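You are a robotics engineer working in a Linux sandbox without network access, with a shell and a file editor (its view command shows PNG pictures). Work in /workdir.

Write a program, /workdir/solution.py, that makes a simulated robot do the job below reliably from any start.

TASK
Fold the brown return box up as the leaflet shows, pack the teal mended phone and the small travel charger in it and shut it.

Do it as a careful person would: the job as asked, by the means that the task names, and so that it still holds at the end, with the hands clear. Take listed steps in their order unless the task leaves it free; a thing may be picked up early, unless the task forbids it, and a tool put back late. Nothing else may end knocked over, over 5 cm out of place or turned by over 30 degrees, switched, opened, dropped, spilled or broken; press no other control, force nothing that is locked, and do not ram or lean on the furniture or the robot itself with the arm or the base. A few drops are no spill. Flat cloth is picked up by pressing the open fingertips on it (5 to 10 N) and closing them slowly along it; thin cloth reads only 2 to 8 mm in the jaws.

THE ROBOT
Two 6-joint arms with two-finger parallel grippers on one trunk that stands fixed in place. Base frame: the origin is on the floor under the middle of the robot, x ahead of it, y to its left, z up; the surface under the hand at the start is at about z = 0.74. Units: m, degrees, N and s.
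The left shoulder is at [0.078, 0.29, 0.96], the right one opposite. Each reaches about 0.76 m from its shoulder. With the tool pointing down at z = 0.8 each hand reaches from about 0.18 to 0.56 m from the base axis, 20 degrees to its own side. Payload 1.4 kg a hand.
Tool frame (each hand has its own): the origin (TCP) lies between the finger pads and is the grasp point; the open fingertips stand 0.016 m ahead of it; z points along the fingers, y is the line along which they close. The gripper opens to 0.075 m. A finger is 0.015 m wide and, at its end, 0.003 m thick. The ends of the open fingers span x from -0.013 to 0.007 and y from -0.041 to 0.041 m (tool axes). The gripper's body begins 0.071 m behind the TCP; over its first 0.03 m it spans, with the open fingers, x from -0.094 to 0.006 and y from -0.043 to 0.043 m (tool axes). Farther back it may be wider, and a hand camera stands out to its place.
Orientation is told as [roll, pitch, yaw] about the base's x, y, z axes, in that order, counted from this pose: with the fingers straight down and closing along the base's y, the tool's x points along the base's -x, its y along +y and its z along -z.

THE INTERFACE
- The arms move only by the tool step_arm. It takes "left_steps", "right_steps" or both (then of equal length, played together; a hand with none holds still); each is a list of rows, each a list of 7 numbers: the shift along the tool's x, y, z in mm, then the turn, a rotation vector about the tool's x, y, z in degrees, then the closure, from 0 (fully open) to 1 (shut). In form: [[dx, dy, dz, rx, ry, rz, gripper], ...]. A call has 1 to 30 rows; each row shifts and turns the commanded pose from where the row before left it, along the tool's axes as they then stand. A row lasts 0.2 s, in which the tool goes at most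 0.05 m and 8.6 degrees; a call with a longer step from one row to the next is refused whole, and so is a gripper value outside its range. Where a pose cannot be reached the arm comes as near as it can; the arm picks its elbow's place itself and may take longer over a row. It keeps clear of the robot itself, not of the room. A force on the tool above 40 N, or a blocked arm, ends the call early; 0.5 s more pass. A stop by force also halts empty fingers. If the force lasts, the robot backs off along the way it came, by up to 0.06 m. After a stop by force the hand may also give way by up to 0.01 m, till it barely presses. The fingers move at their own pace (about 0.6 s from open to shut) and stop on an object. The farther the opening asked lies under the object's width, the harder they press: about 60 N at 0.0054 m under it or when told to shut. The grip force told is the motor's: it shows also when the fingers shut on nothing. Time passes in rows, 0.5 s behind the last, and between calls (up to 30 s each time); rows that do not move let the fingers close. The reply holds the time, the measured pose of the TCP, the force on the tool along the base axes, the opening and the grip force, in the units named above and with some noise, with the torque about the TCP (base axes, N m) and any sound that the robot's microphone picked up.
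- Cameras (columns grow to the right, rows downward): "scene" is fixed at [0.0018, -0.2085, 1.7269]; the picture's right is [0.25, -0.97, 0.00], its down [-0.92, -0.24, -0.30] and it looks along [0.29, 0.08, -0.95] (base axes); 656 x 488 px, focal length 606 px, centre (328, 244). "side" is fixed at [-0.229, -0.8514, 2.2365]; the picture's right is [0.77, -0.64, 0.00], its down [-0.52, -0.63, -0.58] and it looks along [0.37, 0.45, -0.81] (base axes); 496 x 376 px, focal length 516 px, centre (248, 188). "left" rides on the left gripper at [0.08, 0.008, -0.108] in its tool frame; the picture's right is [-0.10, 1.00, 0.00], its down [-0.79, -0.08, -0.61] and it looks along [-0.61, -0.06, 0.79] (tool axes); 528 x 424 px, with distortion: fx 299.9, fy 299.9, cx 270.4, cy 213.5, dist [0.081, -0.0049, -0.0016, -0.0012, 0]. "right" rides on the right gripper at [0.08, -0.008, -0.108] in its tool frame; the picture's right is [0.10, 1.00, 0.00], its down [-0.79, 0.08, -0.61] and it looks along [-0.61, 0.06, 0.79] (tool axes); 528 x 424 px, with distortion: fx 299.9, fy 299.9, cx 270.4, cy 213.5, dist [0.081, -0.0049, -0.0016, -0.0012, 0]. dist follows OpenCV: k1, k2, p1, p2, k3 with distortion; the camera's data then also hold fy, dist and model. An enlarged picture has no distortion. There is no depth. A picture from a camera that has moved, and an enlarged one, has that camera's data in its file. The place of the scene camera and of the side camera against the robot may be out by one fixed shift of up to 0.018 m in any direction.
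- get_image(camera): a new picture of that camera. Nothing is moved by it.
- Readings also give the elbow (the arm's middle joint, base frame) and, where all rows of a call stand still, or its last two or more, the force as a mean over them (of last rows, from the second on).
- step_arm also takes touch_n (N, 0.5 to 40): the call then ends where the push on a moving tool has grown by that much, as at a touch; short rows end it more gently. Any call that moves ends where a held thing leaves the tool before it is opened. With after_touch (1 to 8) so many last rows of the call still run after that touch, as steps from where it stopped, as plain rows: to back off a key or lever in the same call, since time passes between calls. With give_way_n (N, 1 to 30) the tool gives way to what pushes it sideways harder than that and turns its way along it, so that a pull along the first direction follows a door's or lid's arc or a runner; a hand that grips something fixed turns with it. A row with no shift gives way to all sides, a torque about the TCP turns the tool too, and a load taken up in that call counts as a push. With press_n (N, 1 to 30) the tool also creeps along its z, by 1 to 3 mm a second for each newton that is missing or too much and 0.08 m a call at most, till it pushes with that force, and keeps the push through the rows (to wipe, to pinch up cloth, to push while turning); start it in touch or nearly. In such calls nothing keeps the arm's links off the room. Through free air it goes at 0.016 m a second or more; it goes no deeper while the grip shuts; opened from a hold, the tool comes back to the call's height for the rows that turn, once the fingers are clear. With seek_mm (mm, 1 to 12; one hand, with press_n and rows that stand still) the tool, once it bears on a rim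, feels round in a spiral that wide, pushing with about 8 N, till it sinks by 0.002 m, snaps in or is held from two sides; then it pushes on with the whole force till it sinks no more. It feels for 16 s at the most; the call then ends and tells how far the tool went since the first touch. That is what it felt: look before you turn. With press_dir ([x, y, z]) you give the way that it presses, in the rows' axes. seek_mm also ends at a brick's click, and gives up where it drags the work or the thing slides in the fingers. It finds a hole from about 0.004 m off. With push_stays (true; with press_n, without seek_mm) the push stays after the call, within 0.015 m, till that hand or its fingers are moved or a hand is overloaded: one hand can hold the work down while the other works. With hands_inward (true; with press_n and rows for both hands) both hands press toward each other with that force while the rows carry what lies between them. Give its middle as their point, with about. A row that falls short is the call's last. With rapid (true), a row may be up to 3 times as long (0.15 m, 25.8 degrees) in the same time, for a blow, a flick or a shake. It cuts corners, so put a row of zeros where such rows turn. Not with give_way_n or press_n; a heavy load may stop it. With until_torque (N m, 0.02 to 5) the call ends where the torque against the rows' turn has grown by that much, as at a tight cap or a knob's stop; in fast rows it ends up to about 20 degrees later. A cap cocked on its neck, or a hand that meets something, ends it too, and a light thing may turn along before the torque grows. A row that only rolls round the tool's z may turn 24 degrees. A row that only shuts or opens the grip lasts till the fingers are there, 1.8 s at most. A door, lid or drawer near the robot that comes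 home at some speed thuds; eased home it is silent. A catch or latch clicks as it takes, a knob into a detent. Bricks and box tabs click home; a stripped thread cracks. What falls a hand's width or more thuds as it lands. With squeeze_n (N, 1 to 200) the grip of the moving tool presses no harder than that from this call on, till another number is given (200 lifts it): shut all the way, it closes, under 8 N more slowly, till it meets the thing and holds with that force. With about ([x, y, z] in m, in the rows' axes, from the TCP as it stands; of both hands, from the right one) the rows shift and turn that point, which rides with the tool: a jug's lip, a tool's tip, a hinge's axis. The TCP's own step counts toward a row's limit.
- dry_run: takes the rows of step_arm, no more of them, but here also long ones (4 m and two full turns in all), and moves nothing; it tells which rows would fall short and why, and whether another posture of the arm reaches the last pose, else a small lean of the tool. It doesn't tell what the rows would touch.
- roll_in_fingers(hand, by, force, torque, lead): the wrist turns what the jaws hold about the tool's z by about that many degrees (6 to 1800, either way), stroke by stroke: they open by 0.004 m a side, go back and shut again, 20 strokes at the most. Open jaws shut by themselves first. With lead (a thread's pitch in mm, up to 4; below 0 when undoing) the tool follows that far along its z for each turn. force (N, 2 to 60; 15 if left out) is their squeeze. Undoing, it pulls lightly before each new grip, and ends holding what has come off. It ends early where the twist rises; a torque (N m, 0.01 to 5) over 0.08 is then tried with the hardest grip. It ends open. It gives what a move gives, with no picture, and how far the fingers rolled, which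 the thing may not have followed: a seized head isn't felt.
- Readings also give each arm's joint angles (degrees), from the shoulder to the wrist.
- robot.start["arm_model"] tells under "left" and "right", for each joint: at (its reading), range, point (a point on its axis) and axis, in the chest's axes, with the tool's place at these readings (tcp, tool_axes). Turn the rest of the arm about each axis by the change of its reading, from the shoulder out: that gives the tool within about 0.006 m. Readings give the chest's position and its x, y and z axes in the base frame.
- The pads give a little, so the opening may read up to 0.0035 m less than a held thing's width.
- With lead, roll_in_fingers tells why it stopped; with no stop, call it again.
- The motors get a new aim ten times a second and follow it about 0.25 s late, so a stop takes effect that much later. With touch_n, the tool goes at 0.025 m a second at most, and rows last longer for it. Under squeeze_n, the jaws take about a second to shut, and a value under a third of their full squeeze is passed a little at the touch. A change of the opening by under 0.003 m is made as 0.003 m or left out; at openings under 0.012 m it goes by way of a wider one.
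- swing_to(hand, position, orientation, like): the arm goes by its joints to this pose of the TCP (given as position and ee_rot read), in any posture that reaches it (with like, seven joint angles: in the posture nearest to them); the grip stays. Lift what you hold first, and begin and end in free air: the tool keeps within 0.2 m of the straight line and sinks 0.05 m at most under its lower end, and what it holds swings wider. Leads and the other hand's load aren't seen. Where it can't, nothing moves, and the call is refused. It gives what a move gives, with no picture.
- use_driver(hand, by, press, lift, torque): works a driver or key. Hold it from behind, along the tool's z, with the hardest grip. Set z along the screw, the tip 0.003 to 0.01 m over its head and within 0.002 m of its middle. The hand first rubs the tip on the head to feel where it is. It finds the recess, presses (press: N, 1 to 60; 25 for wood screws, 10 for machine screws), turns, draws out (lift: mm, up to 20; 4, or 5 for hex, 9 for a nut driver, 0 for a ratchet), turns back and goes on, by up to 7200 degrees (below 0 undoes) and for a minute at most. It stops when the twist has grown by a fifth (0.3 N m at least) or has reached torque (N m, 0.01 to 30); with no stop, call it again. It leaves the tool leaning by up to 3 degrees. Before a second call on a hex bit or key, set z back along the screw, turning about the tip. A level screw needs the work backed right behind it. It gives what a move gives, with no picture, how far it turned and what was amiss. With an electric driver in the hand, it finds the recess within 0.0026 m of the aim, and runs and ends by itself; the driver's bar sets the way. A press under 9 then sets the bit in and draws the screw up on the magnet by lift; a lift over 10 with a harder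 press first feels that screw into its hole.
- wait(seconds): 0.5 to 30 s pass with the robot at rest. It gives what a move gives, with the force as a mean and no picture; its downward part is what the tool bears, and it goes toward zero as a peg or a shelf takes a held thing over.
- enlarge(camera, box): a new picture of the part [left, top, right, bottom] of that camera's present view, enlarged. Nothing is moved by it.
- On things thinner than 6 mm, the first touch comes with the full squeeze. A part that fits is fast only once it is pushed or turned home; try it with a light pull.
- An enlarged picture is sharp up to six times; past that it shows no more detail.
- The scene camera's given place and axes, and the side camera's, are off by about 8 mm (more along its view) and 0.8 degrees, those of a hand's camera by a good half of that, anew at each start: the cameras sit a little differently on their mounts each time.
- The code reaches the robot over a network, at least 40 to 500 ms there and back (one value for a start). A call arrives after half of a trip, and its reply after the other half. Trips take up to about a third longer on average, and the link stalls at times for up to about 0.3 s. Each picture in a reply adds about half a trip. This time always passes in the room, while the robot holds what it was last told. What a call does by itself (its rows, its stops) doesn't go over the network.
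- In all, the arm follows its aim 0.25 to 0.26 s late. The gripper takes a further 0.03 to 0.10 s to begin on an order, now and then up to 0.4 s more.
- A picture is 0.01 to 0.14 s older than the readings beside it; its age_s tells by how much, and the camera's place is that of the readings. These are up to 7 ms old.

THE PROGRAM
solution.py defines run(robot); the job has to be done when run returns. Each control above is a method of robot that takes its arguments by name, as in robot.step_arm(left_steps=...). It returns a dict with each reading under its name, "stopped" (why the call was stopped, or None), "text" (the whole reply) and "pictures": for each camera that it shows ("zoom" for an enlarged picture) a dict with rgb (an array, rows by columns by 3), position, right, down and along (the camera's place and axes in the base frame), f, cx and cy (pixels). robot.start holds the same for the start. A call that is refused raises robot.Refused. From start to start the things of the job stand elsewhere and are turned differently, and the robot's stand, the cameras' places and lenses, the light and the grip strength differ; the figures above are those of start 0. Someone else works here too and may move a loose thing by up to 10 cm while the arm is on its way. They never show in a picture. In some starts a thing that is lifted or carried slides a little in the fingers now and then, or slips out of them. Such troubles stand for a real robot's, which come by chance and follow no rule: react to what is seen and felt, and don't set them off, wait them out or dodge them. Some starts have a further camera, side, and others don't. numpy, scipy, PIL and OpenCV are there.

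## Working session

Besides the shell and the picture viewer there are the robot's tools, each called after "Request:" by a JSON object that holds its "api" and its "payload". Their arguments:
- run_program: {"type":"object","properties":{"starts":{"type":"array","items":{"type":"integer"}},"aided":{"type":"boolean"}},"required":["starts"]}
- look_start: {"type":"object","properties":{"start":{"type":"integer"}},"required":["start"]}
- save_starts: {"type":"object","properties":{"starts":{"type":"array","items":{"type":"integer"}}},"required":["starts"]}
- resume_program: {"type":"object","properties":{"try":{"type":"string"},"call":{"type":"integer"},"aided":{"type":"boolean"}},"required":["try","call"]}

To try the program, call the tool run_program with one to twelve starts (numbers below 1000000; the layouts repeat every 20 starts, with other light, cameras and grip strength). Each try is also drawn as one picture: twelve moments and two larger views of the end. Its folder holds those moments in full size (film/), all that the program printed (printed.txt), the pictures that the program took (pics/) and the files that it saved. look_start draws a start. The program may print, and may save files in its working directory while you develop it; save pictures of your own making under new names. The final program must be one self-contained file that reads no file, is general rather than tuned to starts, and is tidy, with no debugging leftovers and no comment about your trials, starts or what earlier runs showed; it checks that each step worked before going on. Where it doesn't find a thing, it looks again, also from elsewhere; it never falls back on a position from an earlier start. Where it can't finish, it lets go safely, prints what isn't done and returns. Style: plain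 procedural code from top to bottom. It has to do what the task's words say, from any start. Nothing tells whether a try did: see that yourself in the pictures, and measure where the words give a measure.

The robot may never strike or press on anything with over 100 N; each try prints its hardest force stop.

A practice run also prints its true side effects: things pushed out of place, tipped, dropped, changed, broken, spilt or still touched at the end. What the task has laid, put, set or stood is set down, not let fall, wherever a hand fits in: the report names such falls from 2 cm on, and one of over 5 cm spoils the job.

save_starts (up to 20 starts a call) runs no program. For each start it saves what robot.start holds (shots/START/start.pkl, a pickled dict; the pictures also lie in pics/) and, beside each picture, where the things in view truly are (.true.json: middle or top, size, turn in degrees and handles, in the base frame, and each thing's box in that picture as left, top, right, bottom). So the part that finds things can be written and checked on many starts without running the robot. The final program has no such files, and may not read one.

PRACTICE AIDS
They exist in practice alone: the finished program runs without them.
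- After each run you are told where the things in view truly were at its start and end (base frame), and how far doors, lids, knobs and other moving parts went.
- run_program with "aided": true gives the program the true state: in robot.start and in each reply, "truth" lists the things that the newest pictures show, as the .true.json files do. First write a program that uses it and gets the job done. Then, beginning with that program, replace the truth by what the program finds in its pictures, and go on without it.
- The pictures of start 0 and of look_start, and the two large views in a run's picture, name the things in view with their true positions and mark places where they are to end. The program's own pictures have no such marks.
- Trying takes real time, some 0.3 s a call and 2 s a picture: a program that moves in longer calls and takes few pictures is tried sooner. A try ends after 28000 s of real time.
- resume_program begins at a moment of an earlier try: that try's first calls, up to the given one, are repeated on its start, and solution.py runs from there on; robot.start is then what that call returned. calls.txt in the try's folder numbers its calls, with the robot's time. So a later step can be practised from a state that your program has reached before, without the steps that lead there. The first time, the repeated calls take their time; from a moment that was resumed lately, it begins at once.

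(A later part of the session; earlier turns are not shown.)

View /workdir/w/m.png

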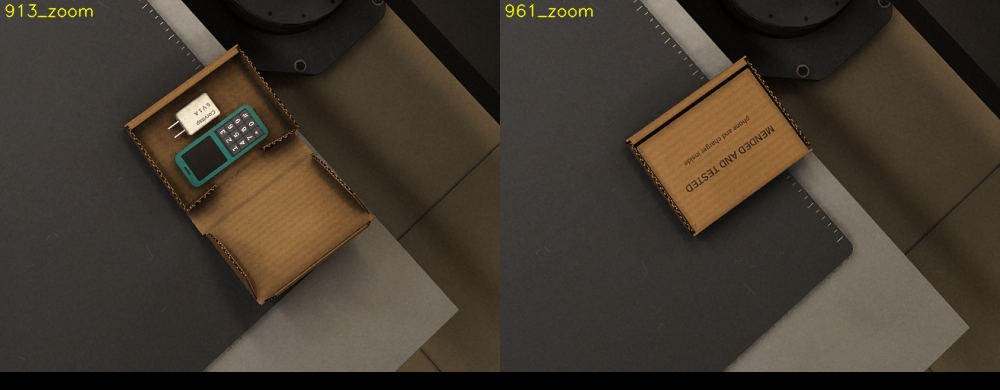

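View /workdir/runs/187_start1087/film.png

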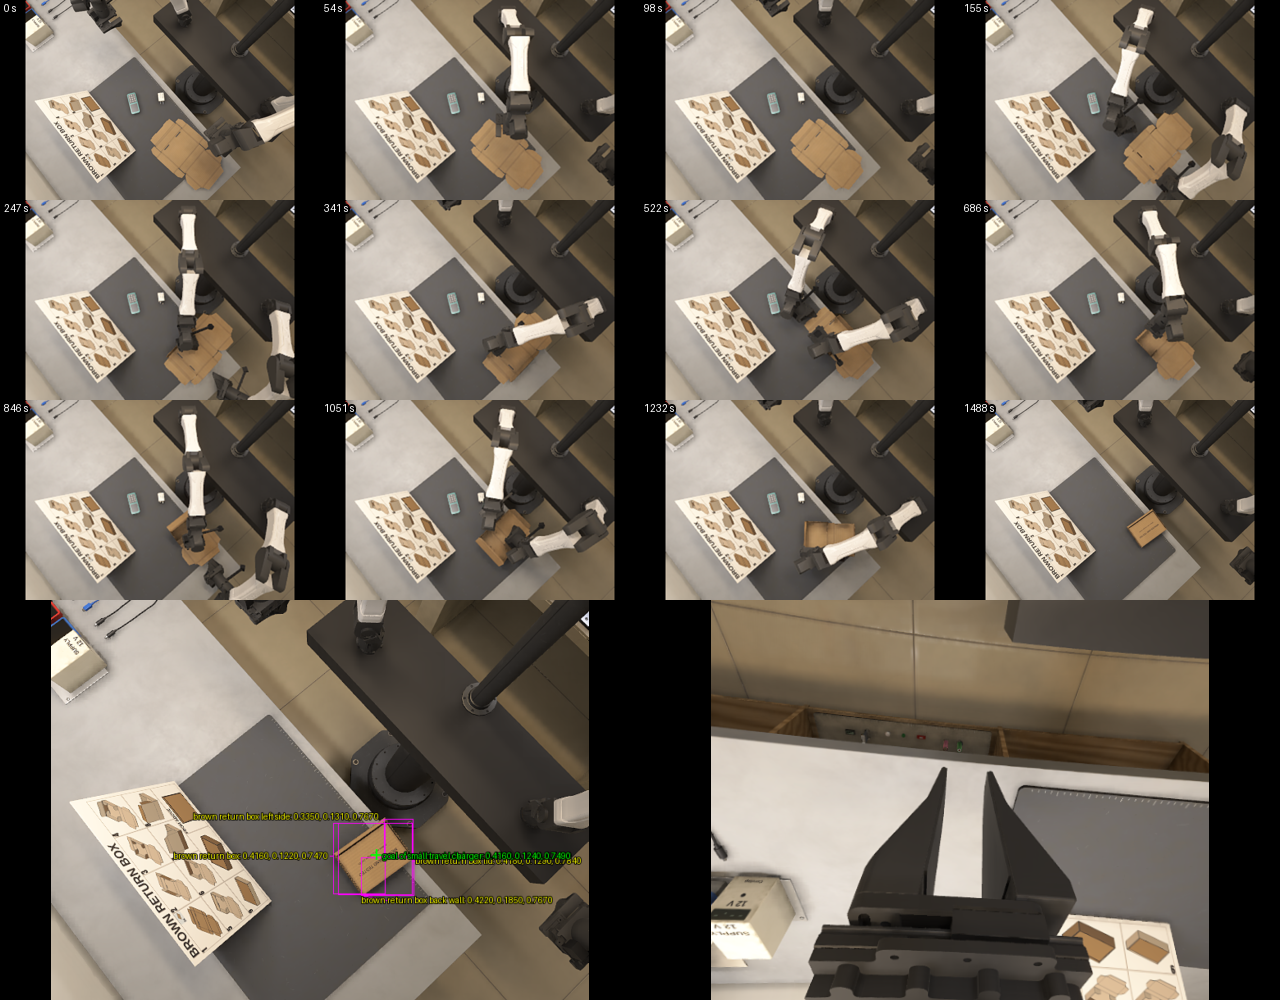

